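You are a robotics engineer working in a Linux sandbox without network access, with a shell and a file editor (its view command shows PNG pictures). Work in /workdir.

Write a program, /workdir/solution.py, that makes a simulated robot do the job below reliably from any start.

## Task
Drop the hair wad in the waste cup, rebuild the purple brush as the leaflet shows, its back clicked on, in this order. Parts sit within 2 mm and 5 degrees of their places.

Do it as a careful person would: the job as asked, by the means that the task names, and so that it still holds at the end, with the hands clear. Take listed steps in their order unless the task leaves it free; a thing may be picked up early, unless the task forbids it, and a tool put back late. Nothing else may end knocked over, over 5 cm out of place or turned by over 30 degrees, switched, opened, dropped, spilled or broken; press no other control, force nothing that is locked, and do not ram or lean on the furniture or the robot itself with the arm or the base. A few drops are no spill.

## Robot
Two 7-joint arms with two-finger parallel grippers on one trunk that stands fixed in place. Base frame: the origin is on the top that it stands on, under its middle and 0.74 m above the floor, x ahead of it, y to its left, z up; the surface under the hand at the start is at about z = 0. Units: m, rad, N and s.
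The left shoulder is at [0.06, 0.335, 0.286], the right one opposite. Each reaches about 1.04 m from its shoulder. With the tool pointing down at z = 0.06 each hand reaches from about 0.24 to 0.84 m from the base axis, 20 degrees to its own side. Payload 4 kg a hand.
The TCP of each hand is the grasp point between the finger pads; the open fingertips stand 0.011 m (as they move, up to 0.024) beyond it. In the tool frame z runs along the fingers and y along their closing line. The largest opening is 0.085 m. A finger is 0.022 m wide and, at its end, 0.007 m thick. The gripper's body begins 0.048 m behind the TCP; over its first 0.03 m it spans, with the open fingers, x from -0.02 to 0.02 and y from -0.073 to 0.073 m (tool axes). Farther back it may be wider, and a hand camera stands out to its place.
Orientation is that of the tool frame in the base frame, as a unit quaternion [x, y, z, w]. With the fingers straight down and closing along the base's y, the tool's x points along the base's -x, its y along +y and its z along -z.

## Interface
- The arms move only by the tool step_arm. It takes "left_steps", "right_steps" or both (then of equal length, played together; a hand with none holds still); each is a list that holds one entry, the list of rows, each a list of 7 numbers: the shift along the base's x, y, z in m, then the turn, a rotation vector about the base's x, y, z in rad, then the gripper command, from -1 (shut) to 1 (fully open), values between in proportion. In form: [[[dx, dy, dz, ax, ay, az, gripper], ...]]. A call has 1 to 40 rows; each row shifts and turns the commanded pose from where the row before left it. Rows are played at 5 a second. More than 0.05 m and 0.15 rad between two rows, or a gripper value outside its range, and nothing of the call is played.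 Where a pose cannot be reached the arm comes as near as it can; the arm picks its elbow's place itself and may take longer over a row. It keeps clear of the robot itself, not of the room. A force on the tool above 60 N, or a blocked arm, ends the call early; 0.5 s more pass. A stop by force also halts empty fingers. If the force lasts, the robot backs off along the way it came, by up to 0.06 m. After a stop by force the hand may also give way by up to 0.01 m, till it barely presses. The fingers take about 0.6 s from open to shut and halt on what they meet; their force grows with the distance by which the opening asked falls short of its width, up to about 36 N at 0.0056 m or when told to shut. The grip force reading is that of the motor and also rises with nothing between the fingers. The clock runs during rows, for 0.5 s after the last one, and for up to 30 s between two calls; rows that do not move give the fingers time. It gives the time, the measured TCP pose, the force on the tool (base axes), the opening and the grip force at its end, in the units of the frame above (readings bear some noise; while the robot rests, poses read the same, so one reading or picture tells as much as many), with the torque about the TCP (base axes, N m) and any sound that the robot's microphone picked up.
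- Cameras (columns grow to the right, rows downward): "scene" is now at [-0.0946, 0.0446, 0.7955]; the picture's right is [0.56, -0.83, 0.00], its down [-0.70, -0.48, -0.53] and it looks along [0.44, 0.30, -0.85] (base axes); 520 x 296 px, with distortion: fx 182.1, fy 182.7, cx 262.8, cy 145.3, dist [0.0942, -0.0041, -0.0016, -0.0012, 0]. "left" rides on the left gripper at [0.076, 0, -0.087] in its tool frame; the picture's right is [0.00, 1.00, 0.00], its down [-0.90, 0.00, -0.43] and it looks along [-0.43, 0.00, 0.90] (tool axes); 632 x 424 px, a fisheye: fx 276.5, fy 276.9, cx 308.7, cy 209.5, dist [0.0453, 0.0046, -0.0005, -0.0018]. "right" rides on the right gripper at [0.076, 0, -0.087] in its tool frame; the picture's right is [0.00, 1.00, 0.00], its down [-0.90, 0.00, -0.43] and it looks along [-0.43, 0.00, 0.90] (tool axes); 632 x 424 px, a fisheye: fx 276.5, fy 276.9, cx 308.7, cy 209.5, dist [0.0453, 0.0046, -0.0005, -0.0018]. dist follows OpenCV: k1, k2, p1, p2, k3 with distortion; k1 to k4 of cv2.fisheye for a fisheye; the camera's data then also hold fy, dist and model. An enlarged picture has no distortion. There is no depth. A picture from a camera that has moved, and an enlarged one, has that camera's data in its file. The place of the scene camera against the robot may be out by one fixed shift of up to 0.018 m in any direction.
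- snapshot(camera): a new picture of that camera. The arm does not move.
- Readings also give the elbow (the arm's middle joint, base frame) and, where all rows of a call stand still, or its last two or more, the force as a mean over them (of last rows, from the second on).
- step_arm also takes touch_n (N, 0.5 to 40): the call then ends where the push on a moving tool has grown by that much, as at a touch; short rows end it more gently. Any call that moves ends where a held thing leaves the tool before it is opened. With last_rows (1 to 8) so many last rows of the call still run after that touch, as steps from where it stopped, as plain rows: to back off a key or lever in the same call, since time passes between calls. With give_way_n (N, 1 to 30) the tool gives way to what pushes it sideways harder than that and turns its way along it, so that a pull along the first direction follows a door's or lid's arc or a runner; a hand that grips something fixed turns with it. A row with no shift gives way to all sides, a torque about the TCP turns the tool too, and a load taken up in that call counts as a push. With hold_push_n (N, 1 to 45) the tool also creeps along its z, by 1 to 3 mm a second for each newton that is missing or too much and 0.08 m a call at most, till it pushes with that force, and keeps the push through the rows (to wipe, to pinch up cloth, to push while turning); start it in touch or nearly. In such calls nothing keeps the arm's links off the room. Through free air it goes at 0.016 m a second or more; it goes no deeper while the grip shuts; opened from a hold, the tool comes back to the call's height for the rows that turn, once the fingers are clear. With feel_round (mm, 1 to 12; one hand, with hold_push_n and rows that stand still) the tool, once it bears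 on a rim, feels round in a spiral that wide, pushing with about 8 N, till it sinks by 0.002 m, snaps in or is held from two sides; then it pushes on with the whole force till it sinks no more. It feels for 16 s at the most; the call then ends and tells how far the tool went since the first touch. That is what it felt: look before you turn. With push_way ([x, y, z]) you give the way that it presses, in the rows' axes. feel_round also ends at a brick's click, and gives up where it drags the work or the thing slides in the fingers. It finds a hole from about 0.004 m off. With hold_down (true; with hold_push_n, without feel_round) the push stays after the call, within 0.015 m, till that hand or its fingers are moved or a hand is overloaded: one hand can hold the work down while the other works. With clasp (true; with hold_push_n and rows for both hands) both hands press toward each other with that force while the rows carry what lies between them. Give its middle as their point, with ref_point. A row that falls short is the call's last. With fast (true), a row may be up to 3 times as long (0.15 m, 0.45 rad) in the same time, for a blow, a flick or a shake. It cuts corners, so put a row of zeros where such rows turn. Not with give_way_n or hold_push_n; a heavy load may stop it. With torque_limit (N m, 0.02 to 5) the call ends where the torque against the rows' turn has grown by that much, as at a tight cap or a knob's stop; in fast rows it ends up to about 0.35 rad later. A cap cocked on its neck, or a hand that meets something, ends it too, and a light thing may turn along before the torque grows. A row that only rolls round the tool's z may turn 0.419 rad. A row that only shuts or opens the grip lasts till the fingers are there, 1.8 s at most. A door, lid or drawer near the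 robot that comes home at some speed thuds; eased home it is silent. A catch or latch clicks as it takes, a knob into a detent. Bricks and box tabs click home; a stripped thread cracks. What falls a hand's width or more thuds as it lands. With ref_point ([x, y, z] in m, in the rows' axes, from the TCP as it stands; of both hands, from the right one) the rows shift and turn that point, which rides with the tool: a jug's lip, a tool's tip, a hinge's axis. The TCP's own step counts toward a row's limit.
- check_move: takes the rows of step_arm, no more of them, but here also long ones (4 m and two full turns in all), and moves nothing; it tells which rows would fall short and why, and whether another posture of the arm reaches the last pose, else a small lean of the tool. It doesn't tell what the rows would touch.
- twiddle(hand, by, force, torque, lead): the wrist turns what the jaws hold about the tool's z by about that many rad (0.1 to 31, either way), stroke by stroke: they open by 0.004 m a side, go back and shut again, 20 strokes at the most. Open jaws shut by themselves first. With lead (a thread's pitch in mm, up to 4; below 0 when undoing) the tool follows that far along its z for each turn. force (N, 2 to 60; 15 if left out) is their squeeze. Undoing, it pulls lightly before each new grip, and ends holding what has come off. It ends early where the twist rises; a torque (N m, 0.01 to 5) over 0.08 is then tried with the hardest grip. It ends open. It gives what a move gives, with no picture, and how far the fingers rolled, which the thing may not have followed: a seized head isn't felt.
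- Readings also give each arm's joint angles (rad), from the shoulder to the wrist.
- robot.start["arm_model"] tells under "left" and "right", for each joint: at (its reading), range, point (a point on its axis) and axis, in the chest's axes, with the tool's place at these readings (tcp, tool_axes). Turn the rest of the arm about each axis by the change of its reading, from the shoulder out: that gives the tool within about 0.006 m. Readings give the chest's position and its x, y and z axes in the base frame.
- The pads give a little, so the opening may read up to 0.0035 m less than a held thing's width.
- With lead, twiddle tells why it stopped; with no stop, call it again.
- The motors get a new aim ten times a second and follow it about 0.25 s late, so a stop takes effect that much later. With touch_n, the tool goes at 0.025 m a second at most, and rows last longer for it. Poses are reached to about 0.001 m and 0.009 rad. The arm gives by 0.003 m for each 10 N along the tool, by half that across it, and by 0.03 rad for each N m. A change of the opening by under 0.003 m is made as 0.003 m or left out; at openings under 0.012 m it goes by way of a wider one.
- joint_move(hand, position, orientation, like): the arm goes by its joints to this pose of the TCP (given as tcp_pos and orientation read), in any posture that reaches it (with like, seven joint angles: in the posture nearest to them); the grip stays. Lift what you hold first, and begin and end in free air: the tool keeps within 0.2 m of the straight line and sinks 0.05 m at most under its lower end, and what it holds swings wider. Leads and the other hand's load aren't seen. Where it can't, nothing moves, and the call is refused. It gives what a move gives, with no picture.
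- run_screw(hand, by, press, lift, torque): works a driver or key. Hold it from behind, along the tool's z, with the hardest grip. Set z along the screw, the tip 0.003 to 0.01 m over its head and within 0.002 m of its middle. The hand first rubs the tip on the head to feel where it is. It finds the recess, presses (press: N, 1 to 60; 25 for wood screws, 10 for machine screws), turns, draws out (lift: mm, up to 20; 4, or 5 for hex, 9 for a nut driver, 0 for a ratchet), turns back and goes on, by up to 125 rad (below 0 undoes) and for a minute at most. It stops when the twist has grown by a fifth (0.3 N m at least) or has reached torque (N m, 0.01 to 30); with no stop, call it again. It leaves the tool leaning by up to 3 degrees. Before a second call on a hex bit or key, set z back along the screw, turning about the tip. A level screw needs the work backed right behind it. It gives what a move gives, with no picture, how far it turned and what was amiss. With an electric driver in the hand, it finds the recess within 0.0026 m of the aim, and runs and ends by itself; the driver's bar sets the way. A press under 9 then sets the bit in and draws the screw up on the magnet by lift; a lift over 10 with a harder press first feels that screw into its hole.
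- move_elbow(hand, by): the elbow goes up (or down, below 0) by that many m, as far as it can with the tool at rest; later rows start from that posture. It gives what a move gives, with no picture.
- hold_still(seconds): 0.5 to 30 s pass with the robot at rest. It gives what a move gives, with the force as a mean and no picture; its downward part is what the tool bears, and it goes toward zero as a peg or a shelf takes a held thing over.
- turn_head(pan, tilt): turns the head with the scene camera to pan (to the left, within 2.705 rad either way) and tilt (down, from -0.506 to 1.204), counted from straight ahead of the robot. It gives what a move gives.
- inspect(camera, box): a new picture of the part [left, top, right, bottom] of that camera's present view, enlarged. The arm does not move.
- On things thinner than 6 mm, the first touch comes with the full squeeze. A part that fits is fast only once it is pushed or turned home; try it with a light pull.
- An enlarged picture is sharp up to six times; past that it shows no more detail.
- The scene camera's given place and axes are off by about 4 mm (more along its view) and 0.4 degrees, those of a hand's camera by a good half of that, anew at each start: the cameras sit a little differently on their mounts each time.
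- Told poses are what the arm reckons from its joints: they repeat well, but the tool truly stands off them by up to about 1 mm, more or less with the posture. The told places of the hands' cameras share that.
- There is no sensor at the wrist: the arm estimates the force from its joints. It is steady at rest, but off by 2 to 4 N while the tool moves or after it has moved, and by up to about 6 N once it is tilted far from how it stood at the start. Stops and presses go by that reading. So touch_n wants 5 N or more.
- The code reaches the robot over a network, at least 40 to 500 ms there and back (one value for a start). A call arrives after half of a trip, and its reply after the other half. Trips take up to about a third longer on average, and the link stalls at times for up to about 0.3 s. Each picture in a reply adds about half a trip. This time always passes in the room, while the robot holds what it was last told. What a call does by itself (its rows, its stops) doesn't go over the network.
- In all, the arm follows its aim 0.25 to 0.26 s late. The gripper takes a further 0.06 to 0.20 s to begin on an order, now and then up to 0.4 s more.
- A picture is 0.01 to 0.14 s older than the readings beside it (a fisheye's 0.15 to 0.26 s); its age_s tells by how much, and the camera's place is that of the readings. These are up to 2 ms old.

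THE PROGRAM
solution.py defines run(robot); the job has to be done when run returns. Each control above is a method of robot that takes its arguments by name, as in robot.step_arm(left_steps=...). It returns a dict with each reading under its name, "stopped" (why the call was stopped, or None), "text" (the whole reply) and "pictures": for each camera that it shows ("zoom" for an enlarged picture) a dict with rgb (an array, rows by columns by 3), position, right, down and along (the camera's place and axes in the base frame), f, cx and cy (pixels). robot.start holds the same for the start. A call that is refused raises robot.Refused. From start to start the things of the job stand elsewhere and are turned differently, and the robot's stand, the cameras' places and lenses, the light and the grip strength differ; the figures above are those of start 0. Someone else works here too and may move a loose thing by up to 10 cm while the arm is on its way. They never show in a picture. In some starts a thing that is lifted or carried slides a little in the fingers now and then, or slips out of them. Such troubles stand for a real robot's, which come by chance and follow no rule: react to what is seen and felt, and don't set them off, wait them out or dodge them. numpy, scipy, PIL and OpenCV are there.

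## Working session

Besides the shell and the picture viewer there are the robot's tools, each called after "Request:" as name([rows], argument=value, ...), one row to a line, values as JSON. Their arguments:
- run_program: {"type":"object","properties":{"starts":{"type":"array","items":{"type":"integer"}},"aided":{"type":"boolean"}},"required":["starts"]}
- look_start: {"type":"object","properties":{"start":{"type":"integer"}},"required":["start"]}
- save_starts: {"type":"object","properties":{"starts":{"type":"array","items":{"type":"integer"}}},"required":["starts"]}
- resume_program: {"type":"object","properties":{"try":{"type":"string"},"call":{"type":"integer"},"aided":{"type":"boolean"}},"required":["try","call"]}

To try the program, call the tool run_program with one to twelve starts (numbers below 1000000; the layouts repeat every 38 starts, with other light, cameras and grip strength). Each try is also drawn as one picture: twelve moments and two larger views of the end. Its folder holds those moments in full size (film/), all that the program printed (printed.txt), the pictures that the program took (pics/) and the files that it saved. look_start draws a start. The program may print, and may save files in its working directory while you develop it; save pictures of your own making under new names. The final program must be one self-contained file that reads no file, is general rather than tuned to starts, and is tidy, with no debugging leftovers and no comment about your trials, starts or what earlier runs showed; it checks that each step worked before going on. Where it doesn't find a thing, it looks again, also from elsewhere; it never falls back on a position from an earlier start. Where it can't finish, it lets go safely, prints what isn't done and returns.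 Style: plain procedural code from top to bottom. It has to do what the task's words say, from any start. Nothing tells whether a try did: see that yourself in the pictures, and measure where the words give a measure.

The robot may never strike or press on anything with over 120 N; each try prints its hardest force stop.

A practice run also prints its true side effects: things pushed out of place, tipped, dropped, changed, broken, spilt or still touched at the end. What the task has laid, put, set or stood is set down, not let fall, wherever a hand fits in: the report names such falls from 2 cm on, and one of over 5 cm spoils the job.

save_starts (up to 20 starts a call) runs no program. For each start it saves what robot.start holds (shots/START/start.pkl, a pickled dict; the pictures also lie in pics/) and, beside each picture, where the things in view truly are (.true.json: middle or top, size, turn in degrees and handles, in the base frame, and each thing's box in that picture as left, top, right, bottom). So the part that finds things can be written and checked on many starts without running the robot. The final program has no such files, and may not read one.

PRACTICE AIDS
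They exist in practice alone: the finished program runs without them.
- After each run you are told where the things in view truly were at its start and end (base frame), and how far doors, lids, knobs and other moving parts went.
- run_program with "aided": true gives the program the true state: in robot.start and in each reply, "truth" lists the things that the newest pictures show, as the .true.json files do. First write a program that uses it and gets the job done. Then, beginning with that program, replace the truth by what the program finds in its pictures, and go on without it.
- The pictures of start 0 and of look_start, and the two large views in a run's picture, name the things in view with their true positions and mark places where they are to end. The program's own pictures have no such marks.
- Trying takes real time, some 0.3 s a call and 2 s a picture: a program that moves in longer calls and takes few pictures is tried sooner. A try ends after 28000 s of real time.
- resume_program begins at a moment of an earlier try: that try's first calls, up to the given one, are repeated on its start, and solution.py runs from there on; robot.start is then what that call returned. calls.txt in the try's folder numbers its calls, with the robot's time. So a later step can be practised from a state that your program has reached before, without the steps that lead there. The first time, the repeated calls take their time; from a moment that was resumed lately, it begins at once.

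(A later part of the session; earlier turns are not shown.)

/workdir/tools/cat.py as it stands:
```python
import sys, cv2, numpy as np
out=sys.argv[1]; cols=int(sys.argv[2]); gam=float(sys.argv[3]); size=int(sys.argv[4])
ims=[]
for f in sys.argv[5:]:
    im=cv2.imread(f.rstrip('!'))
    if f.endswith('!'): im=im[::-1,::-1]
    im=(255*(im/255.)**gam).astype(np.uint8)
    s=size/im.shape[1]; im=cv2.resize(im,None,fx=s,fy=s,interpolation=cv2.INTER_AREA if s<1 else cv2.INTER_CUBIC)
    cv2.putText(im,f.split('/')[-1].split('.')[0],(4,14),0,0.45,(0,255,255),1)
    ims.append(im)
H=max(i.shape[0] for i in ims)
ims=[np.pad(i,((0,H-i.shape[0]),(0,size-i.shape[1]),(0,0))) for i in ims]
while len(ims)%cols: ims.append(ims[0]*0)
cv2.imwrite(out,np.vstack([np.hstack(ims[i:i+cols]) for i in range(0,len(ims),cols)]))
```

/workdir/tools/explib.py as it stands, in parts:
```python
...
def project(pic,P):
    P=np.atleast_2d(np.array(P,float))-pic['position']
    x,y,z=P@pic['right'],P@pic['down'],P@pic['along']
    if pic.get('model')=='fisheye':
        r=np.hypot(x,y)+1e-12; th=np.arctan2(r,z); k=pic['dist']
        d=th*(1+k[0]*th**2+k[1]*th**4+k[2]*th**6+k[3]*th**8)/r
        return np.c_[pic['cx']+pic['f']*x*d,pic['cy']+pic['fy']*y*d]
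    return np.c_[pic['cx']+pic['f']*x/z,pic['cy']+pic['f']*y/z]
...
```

View /workdir/view/a.png

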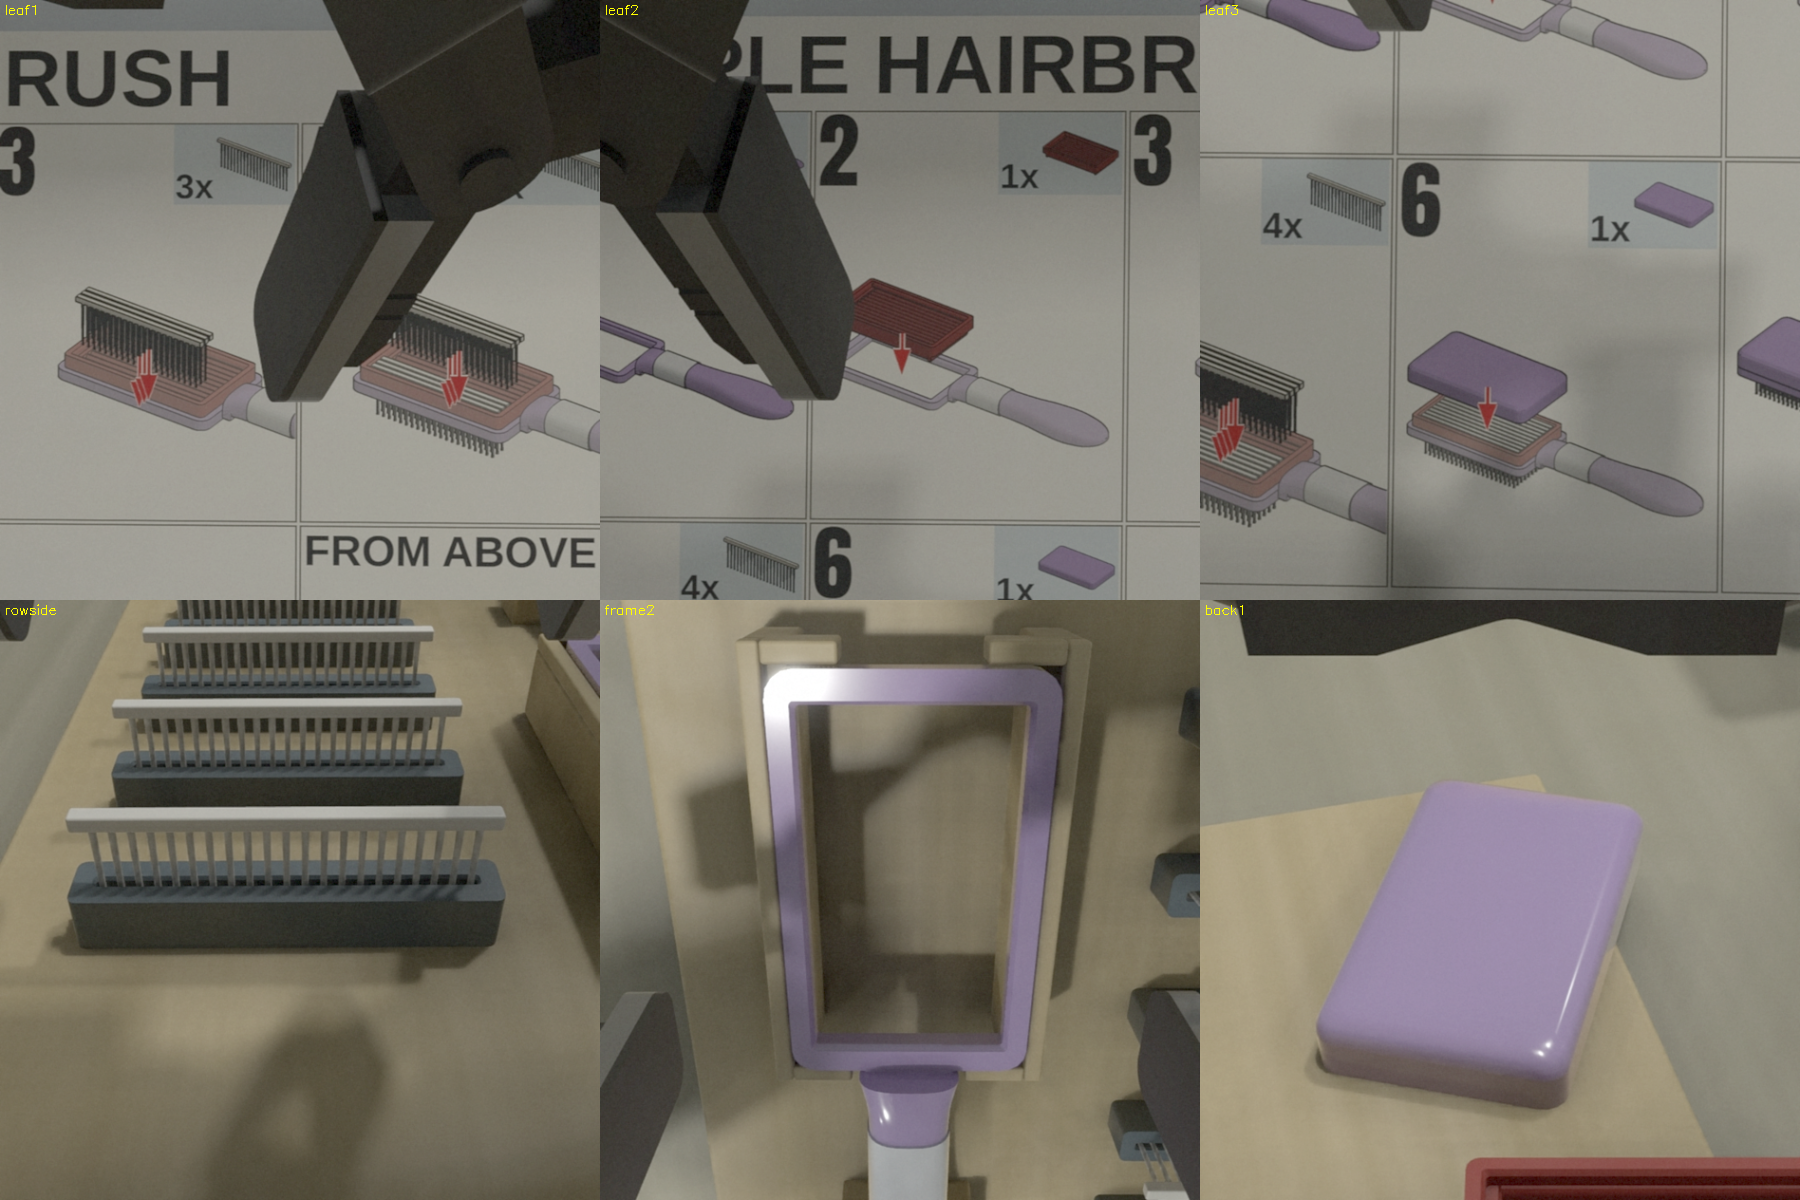

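```bash
cd /workdir; cat > tools/kin.py <<'E'
import numpy as np, pickle
from scipy.spatial.transform import Rotation as Rot
def load(s): return pickle.load(open(f'/workdir/shots/{s}/start.pkl','rb'))
def fk(m,q,chest=np.array([0,0,0.2859])):
    P=np.array(m['point']+[m['tcp']]); A=np.array(m['axis'],float); A/=np.linalg.norm(A,axis=1)[:,None]
    R=np.array(m['tool_axes']).T
    for i in range(7):
        D=Rot.from_rotvec(A[i]*(q[i]-m['at'][i])).as_matrix()
        P[i+1:]=(P[i+1:]-P[i])@D.T+P[i]; A[i+1:]=A[i+1:]@D.T; R=D@R
    return P+chest,A,R
if __name__=='__main__':
    d=load(0); m=d['arm_model']['left']
    P,A,R=fk(m,[0.152, -0.126, 0.557, 2.367, -0.496, 0.358, -2.306]); print(P[-1],P[3],Rot.from_matrix(R).as_quat())
    P,A,R=fk(m,np.zeros(7)); print(P.round(4),A.round(3),R.round(3))
    for q4 in (2.53,2.5,2.45,2.4,0.035,0.3,0.5):
        P,A,R=fk(m,[0,0,0,q4,0,0,0]); print(q4,np.linalg.norm(P[5]-[0.06,0.33,0.2859]))
    P,A,R=fk(d['arm_model']['right'],np.zeros(7)); print(P.round(4),A.round(3),R.round(3))
    for s in range(0,38,3):
        d=load(s); print(s,d['left_joint angles'],d['right_joint angles'],d['chest position'],d['arm_model']['left']['point'][0])
E
python3 tools/kin.py
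cat > tools/rect.py <<'E'
import numpy as np, pickle, cv2, sys
sys.path.insert(0,'/workdir/tools')
from explib import project
def rect(pic,c,yaw,w,h,res=0.0001,z=None):
    a=np.radians(yaw); ex=np.array([np.cos(a),np.sin(a),0]); ey=np.array([-np.sin(a),np.cos(a),0])
    u=np.arange(-w/2,w/2,res); v=np.arange(-h/2,h/2,res)
    U,V=np.meshgrid(u,v); P=np.array(c)+U[...,None]*ex-V[...,None]*ey
    uv=project(pic,P.reshape(-1,3)).reshape(len(v),len(u),2).astype(np.float32)
    return cv2.remap(pic['rgb'],uv[...,0],uv[...,1],cv2.INTER_CUBIC)
def show(im,name,gam=0.6,grid=100):
    im=(255*(im/255.)**gam).astype(np.uint8)[...,::-1].copy()
    H,W=im.shape[:2]
    for x in range(W//2%grid,W,grid): cv2.line(im,(x,0),(x,8),(0,255,255),1); cv2.putText(im,str((x-W//2)//10),(x+2,18),0,0.4,(0,255,255))
    for y in range(H//2%grid,H,grid): cv2.line(im,(0,y),(8,y),(0,255,255),1); cv2.putText(im,str(-(y-H//2)//10),(10,y+4),0,0.4,(0,255,255))
    if name: cv2.imwrite(name,im)
    return im
E
python3 - <<'E'
import sys; sys.path.insert(0,'/workdir/tools')
from rect import *
a=show(rect(pickle.load(open('runs/004_start0/cushz.pkl','rb')),[0.198,0.26,0.028],165,0.12,0.07),None,0.5)
b=show(rect(pickle.load(open('runs/005_start0/frame2.pkl','rb')),[0.245,0.4695,0.044],90,0.12,0.07),None)
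cv2.imwrite('view/a.png',np.vstack([a,b]))
E
```

```text
[0.4201508  0.42084173 0.2510284 ] [0.01195541 0.3437453  0.7038129 ] [-2.60767896e-03  9.54034516e-01  1.06304828e-04  2.99685386e-01]
[[0.06   0.33   0.1576]
 [0.06   0.3354 0.2859]
 [0.06   0.3417 0.4963]
 [0.06   0.3354 0.7067]
 [0.06   0.329  0.9152]
 [0.06   0.3289 1.0211]
 [0.0599 0.3287 1.1886]
 [0.0598 0.3287 1.3306]] [[ 0.  0. -1.]
 [-0.  1.  0.]
 [-0.  0.  1.]
 [-0.  1. -0.]
 [-0.  0.  1.]
 [-0.  1. -0.]
 [-0. -0.  1.]] [[-1.  0. -0.]
 [-0. -1. -0.]
 [-0. -0.  1.]]
2.53 0.24348089087431288
2.5 0.2528568537317105
2.45 0.2685413417046492
2.4 0.2842564419394616
0.035 0.7350782133729883
0.3 0.7271025883695551
0.5 0.7128121379821506
[[ 0.06   -0.33    0.1576]
 [ 0.06   -0.3354  0.2859]
 [ 0.06   -0.3418  0.4963]
 [ 0.0599 -0.3354  0.7067]
 [ 0.06   -0.329   0.9152]
 [ 0.06   -0.3288  1.0211]
 [ 0.0601 -0.3286  1.1885]
 [ 0.0601 -0.3286  1.3306]] [[ 0.  0.  1.]
 [ 0.  1.  0.]
 [-0. -0. -1.]
 [-0.  1. -0.]
 [-0. -0. -1.]
 [-0.  1. -0.]
 [-0. -0. -1.]] [[-1.  0.  0.]
 [-0. -1.  0.]
 [ 0.  0.  1.]]
0 [-0.021, 0.112, 0.574, 1.662, -0.061, 1.386, -2.538] [0.866, 0.456, 0.0, 1.408, 0.0, 1.278, 2.276] [0.0001, -0.0, 0.2859] [0.06, 0.33, -0.1283]
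3 [-0.977, 0.087, 0.298, 1.635, -0.026, 1.424, -1.864] [0.82, 0.661, 0.023, 1.051, -0.012, 1.428, 2.34] [-0.0, 0.0001, 0.2859] [0.06, 0.33, -0.1283]
6 [0.394, 0.307, 0.995, 1.772, -0.274, 1.211, -2.464] [0.869, 0.424, 0.003, 1.241, -0.002, 1.475, 2.274] [0.0, -0.0, 0.286] [0.06, 0.33, -0.1283]
9 [-0.253, -0.023, 0.04, 1.735, 0.002, 1.429, -2.847] [0.916, 0.433, 0.072, 1.262, -0.031, 1.449, 2.295] [0.0, -0.0, 0.2857] [0.06, 0.33, -0.1283]
12 [-0.593, -0.058, -0.211, 1.635, -0.012, 1.56, -2.758] [0.915, 0.443, 0.056, 1.248, -0.026, 1.45, 2.281] [-0.0, -0.0002, 0.2859] [0.06, 0.33, -0.1283]
15 [-0.016, 0.466, 0.698, 1.349, -0.297, 1.429, -2.44] [0.915, 0.428, 0.084, 1.299, -0.037, 1.415, 2.306] [-0.0001, -0.0, 0.2857] [0.06, 0.33, -0.1283]
18 [-0.218, -0.003, 0.037, 1.717, 0.0, 1.429, -2.887] [0.834, 0.367, 0.019, 1.269, -0.007, 1.504, 2.327] [0.0001, 0.0001, 0.2857] [0.06, 0.33, -0.1283]
21 [1.908, -0.834, 1.058, 1.738, 0.731, 1.822, 2.325] [0.89, 0.476, 0.007, 1.375, -0.003, 1.292, 2.258] [-0.0, 0.0001, 0.2857] [0.06, 0.33, -0.1283]
24 [0.164, 0.288, 0.698, 1.724, -0.199, 1.199, -2.555] [0.915, 0.461, 0.038, 1.279, -0.017, 1.4, 2.264] [-0.0002, 0.0, 0.2859] [0.06, 0.33, -0.1283]
27 [0.295, 0.188, 0.89, 1.674, -0.152, 1.347, -2.522] [0.862, 0.4, 0.026, 1.26, -0.01, 1.484, 2.304] [-0.0001, 0.0, 0.2857] [0.06, 0.33, -0.1283]
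30 [-0.003, 0.262, 0.579, 1.6, -0.147, 1.323, -2.539] [0.897, 0.426, 0.061, 1.346, -0.026, 1.37, 2.306] [0.0001, 0.0001, 0.2857] [0.06, 0.33, -0.1283]
33 [-0.55, 0.295, 0.185, 1.477, -0.056, 1.374, -2.402] [0.909, 0.473, 0.003, 1.162, -0.003, 1.508, 2.232] [-0.0002, 0.0, 0.2858] [0.06, 0.33, -0.1283]
36 [-0.628, -0.058, -0.239, 1.635, -0.014, 1.562, -2.752] [0.792, 0.365, -0.017, 1.422, 0.005, 1.354, 2.334] [-0.0001, 0.0, 0.2857] [0.06, 0.33, -0.1283]
```

View /workdir/view/a.png

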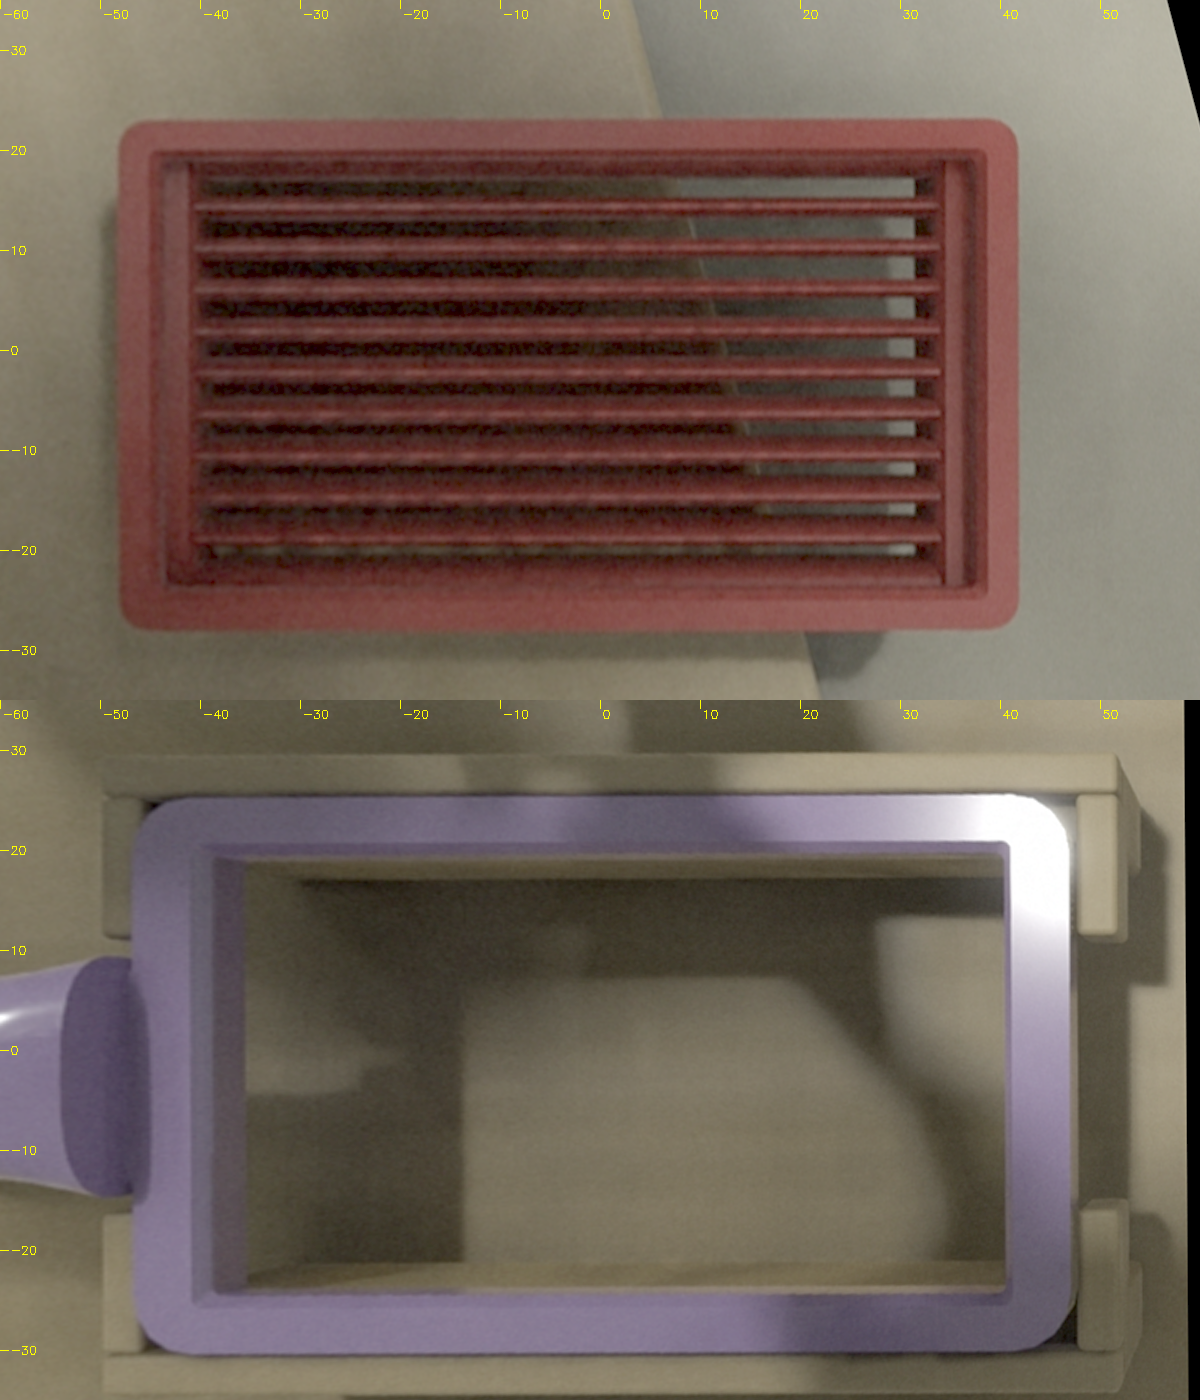

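```bash
cd /workdir
cat > tools/motion.py <<'E'
import numpy as np, cv2, pickle
from scipy.spatial.transform import Rotation as Rot
from scipy.optimize import least_squares

SHOULDER = {"left": np.array([0.06, 0.33, 0.286]), "right": np.array([0.06, -0.33, 0.286])}
WRIST = 0.3095
DOWN = np.diag([-1.0, 1.0, -1.0])
UP = np.array([0.0, 0.0, 1.0])
NOW = {}
GRIP = {"left": 1.0, "right": 1.0}

def turn(vector):
    return Rot.from_rotvec(vector).as_matrix()
def turn_between(a, b):
    return Rot.from_matrix(b @ a.T).as_rotvec()
def yawed(deg):
    return turn(UP * np.radians(deg))
def aim(yaw, lean=0.0):
    return yawed(yaw) @ turn([0, -np.radians(lean), 0]) @ DOWN
def note(reply):
    NOW.update(reply)
    return reply
def tcp(hand):
    return np.array(NOW[hand + "_tcp_pos"], float), Rot.from_quat(NOW[hand + "_orientation"]).as_matrix()
def reach(hand, p, R):
    return np.linalg.norm(p - WRIST * R[:, 2] - SHOULDER[hand])
def bearing(hand, p, R):
    w = p - WRIST * R[:, 2] - SHOULDER[hand]
    return np.arctan2(w[1], w[0])
def split(R):
    axis = np.cross(-UP, R[:, 2]); s = np.linalg.norm(axis)
    lean = axis * (np.arctan2(s, -R[2, 2]) / max(s, 1e-9))
    flat = turn(-lean) @ R @ DOWN
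    return np.arctan2(flat[1, 0], flat[0, 0]), lean
def wound(hand, p, R):
    b = bearing(hand, p, R)
    return (split(R)[0] - b) % (2 * np.pi) + b - 2 * np.pi
def line(hand, p0, R0, p1, R1, step):
    y0, y1 = wound(hand, p0, R0), wound(hand, p1, R1)
    l0, l1 = split(R0)[1], split(R1)[1]
    n = int(np.ceil(max(np.linalg.norm(p1 - p0) / step, (abs(y1 - y0) + np.linalg.norm(l1 - l0)) / 0.14, 1)))
    while True:
        poses = [(p0, R0)]
        for t in np.arange(1, n + 1) / n:
            R = turn(l0 + t * (l1 - l0)) @ turn(UP * (y0 + t * (y1 - y0))) @ DOWN
            p = p0 + t * (p1 - p0)
            while t < 1 and reach(hand, p, R) < min(0.256, reach(hand, p0, R0), reach(hand, p1, R1)):
                p = p + 0.002 * UP
            poses.append((p, R))
        rows = [np.r_[b[0] - a[0], turn_between(a[1], b[1])] for a, b in zip(poses, poses[1:])]
        if all(np.linalg.norm(r[:3]) < 0.049 and np.linalg.norm(r[3:]) < 0.148 for r in rows):
            return rows
        n += 1
def play(robot, hand, rows, **options):
    rows = [[float(v) for v in r] + [GRIP[hand]] for r in rows]
    for i in range(0, len(rows), 40):
        reply = note(robot.step_arm(**{hand + "_steps": [rows[i:i + 40]]}, **options))
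        if reply["stopped"]:
            break
    return reply
def go(robot, hand, *poses, step=0.04, rest=0, quiet=False, **options):
    rows, at = [], tcp(hand)
    for p, R in poses:
        rows += line(hand, *at, np.array(p, float), R, step)
        at = np.array(p, float), R
    r = play(robot, hand, rows + [np.zeros(6)] * rest, **options)
    p, R = tcp(hand)
    if not quiet: print('go', hand, np.round(at[0], 4), 'err mm', np.round((p - at[0]) * 1000, 1), 'mrad', np.round(turn_between(at[1], R) * 1000), 'F', r[hand + '_force'], 'w', r[hand + '_gripper_width'], r[hand + '_grasp_force'], 'q', r[hand + '_joint angles'], r['stopped'] or '', 't', r['clock'])
    return r
def grip(robot, hand, width):
    GRIP[hand] = float(np.clip(2 * width / 0.085 - 1, -1, 1))
    r = play(robot, hand, [np.zeros(6)])
    print('grip', hand, width, r[hand + '_gripper_width'], r[hand + '_grasp_force'], 'F', r[hand + '_force'], r[hand + '_tcp_pos'])
    return r
def home(robot, hand, p, R):
    p = np.array(p, float)
    b = bearing(hand, p, R); spin = np.pi - b + wound(hand, p, R)
    side = -1 if hand == "left" else 1
    like = [side * b, 0.2, 0.0, 1.7, 0.0, 1.25, side * spin]
    r = note(robot.joint_move(hand=hand, position=p.tolist(), orientation=Rot.from_matrix(R).as_quat().tolist(), like=[float(v) for v in like]))
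    print('home', hand, r[hand + '_tcp_pos'], r[hand + '_joint angles'], np.round(like, 2), r['stopped'], r['clock'])
def project(pic,P):
    P=np.atleast_2d(np.array(P,float))-pic['position']
    x,y,z=P@pic['right'],P@pic['down'],P@pic['along']
    if pic.get('model')=='fisheye':
        r=np.hypot(x,y)+1e-12; th=np.arctan2(r,z); k=pic['dist']
        d=th*(1+k[0]*th**2+k[1]*th**4+k[2]*th**6+k[3]*th**8)/r
        return np.c_[pic['cx']+pic['f']*x*d,pic['cy']+pic['fy']*y*d]
    return np.c_[pic['cx']+pic['f']*x/z,pic['cy']+pic['f']*y/z]
def campic(robot,h):
    p,R=tcp(h); s=robot.start; R0=Rot.from_quat(s[h+'_orientation']).as_matrix(); p0=np.array(s[h+'_tcp_pos'])
    c=dict(s['pictures'][h]); D=R@R0.T
    c['position']=p+D@(c['position']-p0)
    for k in ('right','down','along'): c[k]=D@c[k]
    return c
def save(name,r,key):
    pic=dict(r['pictures'][key]); pic['now']={k:v for k,v in NOW.items() if k!='pictures'}
    cv2.imwrite(name+'.png',pic['rgb'][...,::-1])
    pickle.dump(pic,open(name+'.pkl','wb'))
def zoomat(robot,h,P,half,name):
    u,v=project(campic(robot,h),P)[0]
    u=min(max(u,half),632-half); v=min(max(v,half),424-half)
    r=note(robot.inspect(camera=h,box=[int(u-half),int(v-half),int(u+half),int(v+half)])); save(name,r,'zoom')
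    return r
def snap(robot,cam,name):
    r=note(robot.snapshot(camera=cam)); save(name,r,cam); return r
def truth(name):
    return [t for t in NOW.get('truth',[]) if name in t['name']]
E
cat > tools/e3.py <<'E'
def run(robot):
    note(robot.start)
    home(robot,'left',[0.36,0.47,0.22],aim(-150,0))
    F=np.array([0.245,0.4695,0.04])
    for i,(p,R) in enumerate([([0.26,0.47,0.13],aim(-180,0)),([0.27,0.47,0.09],aim(-180,20)),([0.245,0.47,0.1],aim(-90,12)),([0.245,0.50,0.075],aim(-90,45)),([0.28,0.5,0.11],aim(-30,-10)),([0.245,0.5,0.14],aim(-270,-10))]):
        go(robot,'left',(p,R),rest=2)
        zoomat(robot,'left',F,130,'f%d'%i)
    go(robot,'left',([0.245,0.47,0.12],aim(-180,12)),([0.23,0.47,0.11],aim(-90,12)),rest=2)
    p0,R0=tcp('left')
    for d in [[0]*6,[0]*6]+[[.0003,0,0,0,0,0]]*4+[[-.0003,0,0,0,0,0]]*4+[[0,.0005,0,0,0,0]]*3+[[0,0,0,0,0,.004]]*3+[[0,0,0,0,0,-.004]]*3+[[0,0,-.005,0,0,0]]*3:
        r=play(robot,'left',[np.array(d,float)])
        p,R=tcp('left'); print(d,np.round((p-p0)*1000,1),np.round(turn_between(R0,R)*1000),r['left_force'],r['clock'])
    go(robot,'left',([0.36,0.55,0.15],aim(-180,12)),rest=2)
    C=np.array([0.198,0.26,0.028])
    home(robot,'right',[0.3,0.1,0.22],aim(-105,0))
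    for i,(p,R) in enumerate([([0.2,0.25,0.09],aim(-195,0)),([0.2,0.26,0.08],aim(-195,25)),([0.2,0.24,0.08],aim(-285,20)),([0.2,0.24,0.07],aim(-285,45)),([0.24,0.25,0.1],aim(-15,0))]):
        go(robot,'right',(p,R),rest=2)
        zoomat(robot,'right',C,130,'c%d'%i)
    B=np.array([0.211,0.145,0.02])
    for i,(p,R) in enumerate([([0.211,0.145,0.09],aim(-118,0)),([0.211,0.145,0.07],aim(-208,30)),([0.211,0.145,0.07],aim(-298,45))]):
        go(robot,'right',(p,R),rest=2)
        zoomat(robot,'right',B,130,'b%d'%i)
    go(robot,'right',([0.36,0.25,0.17],aim(-270,60)),rest=2)
    zoomat(robot,'right',[0.39,0.55,0.22],100,'hand')
E
cat tools/motion.py tools/e3.py > solution.py
```

```text
(no output)
```

Request:
run_program(starts=[0])

```text
start 0: the program ran to its end; ended at 124 s after 58 calls; force stops 0; side effects: none; picture: runs/006_start0/film.png
truly, at the start (base frame, m): hair wad middle [0.373, 0.615, 0.051], turned 0.0 degrees; waste cup top [0.33, 0.723, 0.016], turned -90.0 degrees; red brush cushion middle [0.198, 0.26, 0.02], turned 165.0 degrees; pin row middle [0.352, 0.505, 0.027], turned 0.0 degrees; pin row middle [0.352, 0.463, 0.027], turned 0.0 degrees; pin row middle [0.352, 0.421, 0.027], turned 0.0 degrees; pin row middle [0.352, 0.379, 0.027], turned 0.0 degrees; pin row middle [0.352, 0.337, 0.027], turned 0.0 degrees; pin row middle [0.352, 0.295, 0.027], turned 0.0 degrees; pin row middle [0.352, 0.253, 0.027], turned 0.0 degrees; pin row middle [0.352, 0.211, 0.027], turned 0.0 degrees; pin row middle [0.352, 0.169, 0.027], turned 0.0 degrees; pin row middle [0.352, 0.127, 0.027], turned 0.0 degrees; purple brush back middle [0.211, 0.145, 0.019], turned -118.0 degrees; hairbrush middle [0.3, 0.615, 0.029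], turned 0.0 degrees; brush leaflet middle [0.578, 0.422, 0.133], turned -91.0 degrees
truly, at the end (base frame, m): hair wad middle [0.373, 0.615, 0.051], turned 0.0 degrees; waste cup top [0.33, 0.723, 0.016], turned -90.0 degrees; red brush cushion middle [0.198, 0.26, 0.02], turned 165.0 degrees; pin row middle [0.352, 0.505, 0.027], turned 0.0 degrees; pin row middle [0.352, 0.463, 0.027], turned 0.0 degrees; pin row middle [0.352, 0.421, 0.027], turned 0.0 degrees; pin row middle [0.352, 0.379, 0.027], turned 0.0 degrees; pin row middle [0.352, 0.337, 0.027], turned 0.0 degrees; pin row middle [0.352, 0.295, 0.027], turned 0.0 degrees; pin row middle [0.352, 0.253, 0.027], turned 0.0 degrees; pin row middle [0.352, 0.211, 0.027], turned 0.0 degrees; pin row middle [0.352, 0.169, 0.027], turned 0.0 degrees; pin row middle [0.352, 0.127, 0.027], turned 0.0 degrees; purple brush back middle [0.211, 0.145, 0.019], turned -118.0 degrees; hairbrush middle [0.3, 0.615, 0.029], turned 0.0 degrees; brush board middle [0.3, 0.425, 0.023], turned -90.0 degrees
005, 0, 0, 0, 0] [ 0.2  1.3 -0.2] [0. 0. 0.] [-0.6, -0.6, -0.2] 50.6
[0, 0, 0, 0, 0, 0.004] [0.  1.2 0.3] [-1. -1.  9.] [-0.1, 0.4, 0.2] 51.5
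[0, 0, 0, 0, 0, 0.004] [0.  1.2 0.2] [-1. -1.  9.] [0.1, 0.4, 0.1] 52.5
[0, 0, 0, 0, 0, 0.004] [-0.1  1.2  0.2] [-1.  0. 17.] [0.1, 1.7, -0.2] 53.4
[0, 0, 0, 0, 0, -0.004] [0.  1.2 0.2] [-1.  0. 17.] [0.4, 1.9, -0.2] 54.3
[0, 0, 0, 0, 0, -0.004] [0.1 1.2 0.2] [-1. -1.  9.] [0.4, 0.5, 0.3] 55.2
[0, 0, 0, 0, 0, -0.004] [0.  1.2 0.2] [-1. -1.  9.] [0.3, 0.5, 0.3] 56.2
[0, 0, -0.005, 0, 0, 0] [ 0.1  1.5 -4.5] [-3.  1.  8.] [0.5, -0.7, 1.3] 57.1
[0, 0, -0.005, 0, 0, 0] [-0.3  1.  -9.9] [-1.  2.  7.] [1.5, 0.6, 0.7] 58.0
[0, 0, -0.005, 0, 0, 0] [  0.1   1.5 -14.6] [-1. -1.  9.] [0.1, -0.4, 0.8] 59.0
go left [0.36 0.55 0.15] err mm [ 0.1  0.3 -0.2] mrad [ 2.  1. -2.] F [-1.6, 1.2, 1.1] w 0.0852 0.0 q [-0.595, 0.473, -0.07, 1.824, 0.162, 1.033, 0.435]  t 62.9
home right [0.2997, 0.0999, 0.2202] [1.124, 0.504, 0.096, 1.475, -0.047, 1.166, 0.293] [1.06 0.2  0.   1.7  0.   1.25 0.25] None 69.6
go right [0.2  0.25 0.09] err mm [ 0.6 -0.1  0.1] mrad [ 4.  1. -5.] F [0.8, 0.5, -1.2] w 0.0852 0.0 q [1.536, 0.895, 0.419, 1.227, -0.368, 1.087, -1.356]  t 73.1
go right [0.2  0.26 0.08] err mm [ 0.  -0.4  0.1] mrad [-0. -9. -1.] F [0.4, 0.6, -0.8] w 0.0852 0.1 q [1.21, 0.969, 0.18, 1.155, -0.614, 1.196, -1.082]  t 75.4
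go right [0.2  0.24 0.08] err mm [ 0.1  1.  -0.2] mrad [4. 2. 4.] F [0.4, 1.5, -1.2] w 0.0852 0.0 q [0.97, 0.799, -0.585, 1.695, 0.897, 0.534, 2.382]  t 84.6
go right [0.2  0.24 0.07] err mm [-0.1  0.   0.7] mrad [ 2.  1. -0.] F [0.9, 1.4, -0.9] w 0.0852 0.1 q [1.845, 0.871, 0.726, 2.15, 0.59, -0.679, 2.255]  t 87.8
go right [0.24 0.25 0.1 ] err mm [ 0.1  0.4 -0.3] mrad [-1. -6. -1.] F [-0.8, 0.2, -1.4] w 0.0852 0.1 q [1.105, 0.925, -0.361, 1.138, 0.321, 1.133, 1.408]  t 92.8
go right [0.211 0.145 0.09 ] err mm [ 1.3 -0.4  0.1] mrad [ 7. -0. -3.] F [1.1, 1.2, -1.2] w 0.0852 0.1 q [1.311, 0.681, 0.086, 1.637, -0.077, 0.82, -0.113]  t 96.9
go right [0.211 0.145 0.07 ] err mm [-0.5  0.1  0.6] mrad [1. 4. 4.] F [0.6, 1.9, -1.1] w 0.0852 0.1 q [1.026, 0.787, 0.126, 1.679, -0.785, 0.942, -0.859]  t 101.5
go right [0.211 0.145 0.07 ] err mm [-0.5 -0.5  0.7] mrad [-2. -2.  2.] F [1.4, 0.3, -1.4] w 0.0852 0.0 q [1.881, 0.806, 0.667, 2.412, 0.197, -0.712, 2.464]  t 111.9
go right [0.36 0.25 0.17] err mm [0.4 0.5 1.8] mrad [-0.  1. -4.] F [0.1, 1.6, -1.7] w 0.0852 0.0 q [0.098, 1.267, -1.33, 1.881, -0.888, -0.374, -1.051]  t 123.4
```

```bash
cd /workdir; R=runs/006_start0; head -24 $R/printed.txt | cut -c1-200; python3 tools/cat.py view/a.png 4 0.6 450 $R/f1.png $R/f3.png $R/c0.png $R/c2.png $R/c3.png $R/b0.png $R/b2.png $R/hand.png
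```

```text
home left [0.3599, 0.4701, 0.22] [-0.654, 0.176, -0.246, 1.976, 0.051, 1.0, -0.14] [-0.44  0.2   0.    1.7   0.    1.25 -0.09] None 7.7
go left [0.26 0.47 0.13] err mm [ 0.1 -0.2  0.4] mrad [-2. -2. -0.] F [1.6, 1.9, 1.1] w 0.0852 0.1 q [-0.84, 0.175, -0.25, 2.379, 0.073, 0.592, 0.532]  t 9.7
go left [0.27 0.47 0.09] err mm [-0.5  0.4 -0.8] mrad [ 4. -1. -1.] F [-1.2, -0.9, 0.0] w 0.0852 0.0 q [-0.543, 0.496, -0.164, 2.161, 0.286, 0.836, 0.157]  t 11.8
go left [0.245 0.47  0.1  ] err mm [1.3 0.4 0. ] mrad [-2.  1. -2.] F [0.6, 0.0, -0.3] w 0.0852 0.0 q [-0.752, 0.33, 0.105, 2.351, -0.288, 0.644, -0.469]  t 16.4
go left [0.245 0.5   0.075] err mm [-0.6  0.1 -0.2] mrad [ 2. -1. -1.] F [0.3, -1.0, 0.7] w 0.0852 0.1 q [-1.101, 0.794, 0.042, 1.923, -0.353, 1.187, -0.164]  t 18.9
go left [0.28 0.5  0.11] err mm [-0.2 -0.3  0.1] mrad [ 4. -4.  3.] F [-0.5, 1.1, 1.0] w 0.0852 0.1 q [-0.009, 0.368, 0.62, 2.278, -0.089, 0.632, -1.944]  t 23.2
go left [0.245 0.5   0.14 ] err mm [-2.1 -0.1 -0.6] mrad [ 0. -2. -4.] F [0.3, -0.2, 2.0] w 0.0852 0.1 q [-1.278, 0.276, -0.464, 2.243, 0.003, 0.778, 2.393]  t 31.3
go left [0.23 0.47 0.11] err mm [0.  0.4 0. ] mrad [ 1. -2. -3.] F [0.2, -3.5, 0.2] w 0.0852 0.1 q [-0.689, 0.283, 0.236, 2.374, -0.305, 0.686, -0.391]  t 38.5
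[0, 0, 0, 0, 0, 0] [0.1 0.  0.1] [0. 0. 0.] [0.2, -3.4, 0.3] 39.4
[0, 0, 0, 0, 0, 0] [0.1 0.  0.1] [0. 0. 0.] [0.2, -3.7, 0.4] 40.3
[0.0003, 0, 0, 0, 0, 0] [0.1 0.  0.1] [0. 0. 0.] [0.1, -3.5, 0.1] 41.3
[0.0003, 0, 0, 0, 0, 0] [0.1 0.  0.1] [0. 0. 0.] [0.2, -3.7, 0.2] 42.2
[0.0003, 0, 0, 0, 0, 0] [0.9 0.7 0. ] [0. 0. 0.] [0.2, -2.7, 0.4] 43.1
[0.0003, 0, 0, 0, 0, 0] [ 1.3 -0.3 -0.2] [0. 0. 0.] [-0.3, -1.3, 0.4] 44.1
[-0.0003, 0, 0, 0, 0, 0] [ 1.3 -0.2 -0.1] [0. 0. 0.] [-0.3, -0.9, 0.4] 45.0
[-0.0003, 0, 0, 0, 0, 0] [-0.2  0.  -0.1] [0. 0. 0.] [1.7, -1.4, -0.5] 45.9
[-0.0003, 0, 0, 0, 0, 0] [0. 0. 0.] [0. 0. 0.] [1.9, -1.3, -0.4] 46.9
[-0.0003, 0, 0, 0, 0, 0] [ 0.   0.  -0.1] [0. 0. 0.] [1.6, -1.4, -0.4] 47.8
[0, 0.0005, 0, 0, 0, 0] [ 0.   0.  -0.1] [0. 0. 0.] [1.6, -1.5, -0.3] 48.7
[0, 0.0005, 0, 0, 0, 0] [-0.5  1.  -0.1] [0. 0. 0.] [1.6, -1.3, 0.0] 49.7
[0, 0.0005, 0, 0, 0, 0] [ 0.2  1.3 -0.2] [0. 0. 0.] [-0.6, -0.6, -0.2] 50.6
[0, 0, 0, 0, 0, 0.004] [0.  1.2 0.3] [-1. -1.  9.] [-0.1, 0.4, 0.2] 51.5
[0, 0, 0, 0, 0, 0.004] [0.  1.2 0.2] [-1. -1.  9.] [0.1, 0.4, 0.1] 52.5
[0, 0, 0, 0, 0, 0.004] [-0.1  1.2  0.2] [-1.  0. 17.] [0.1, 1.7, -0.2] 53.4
```

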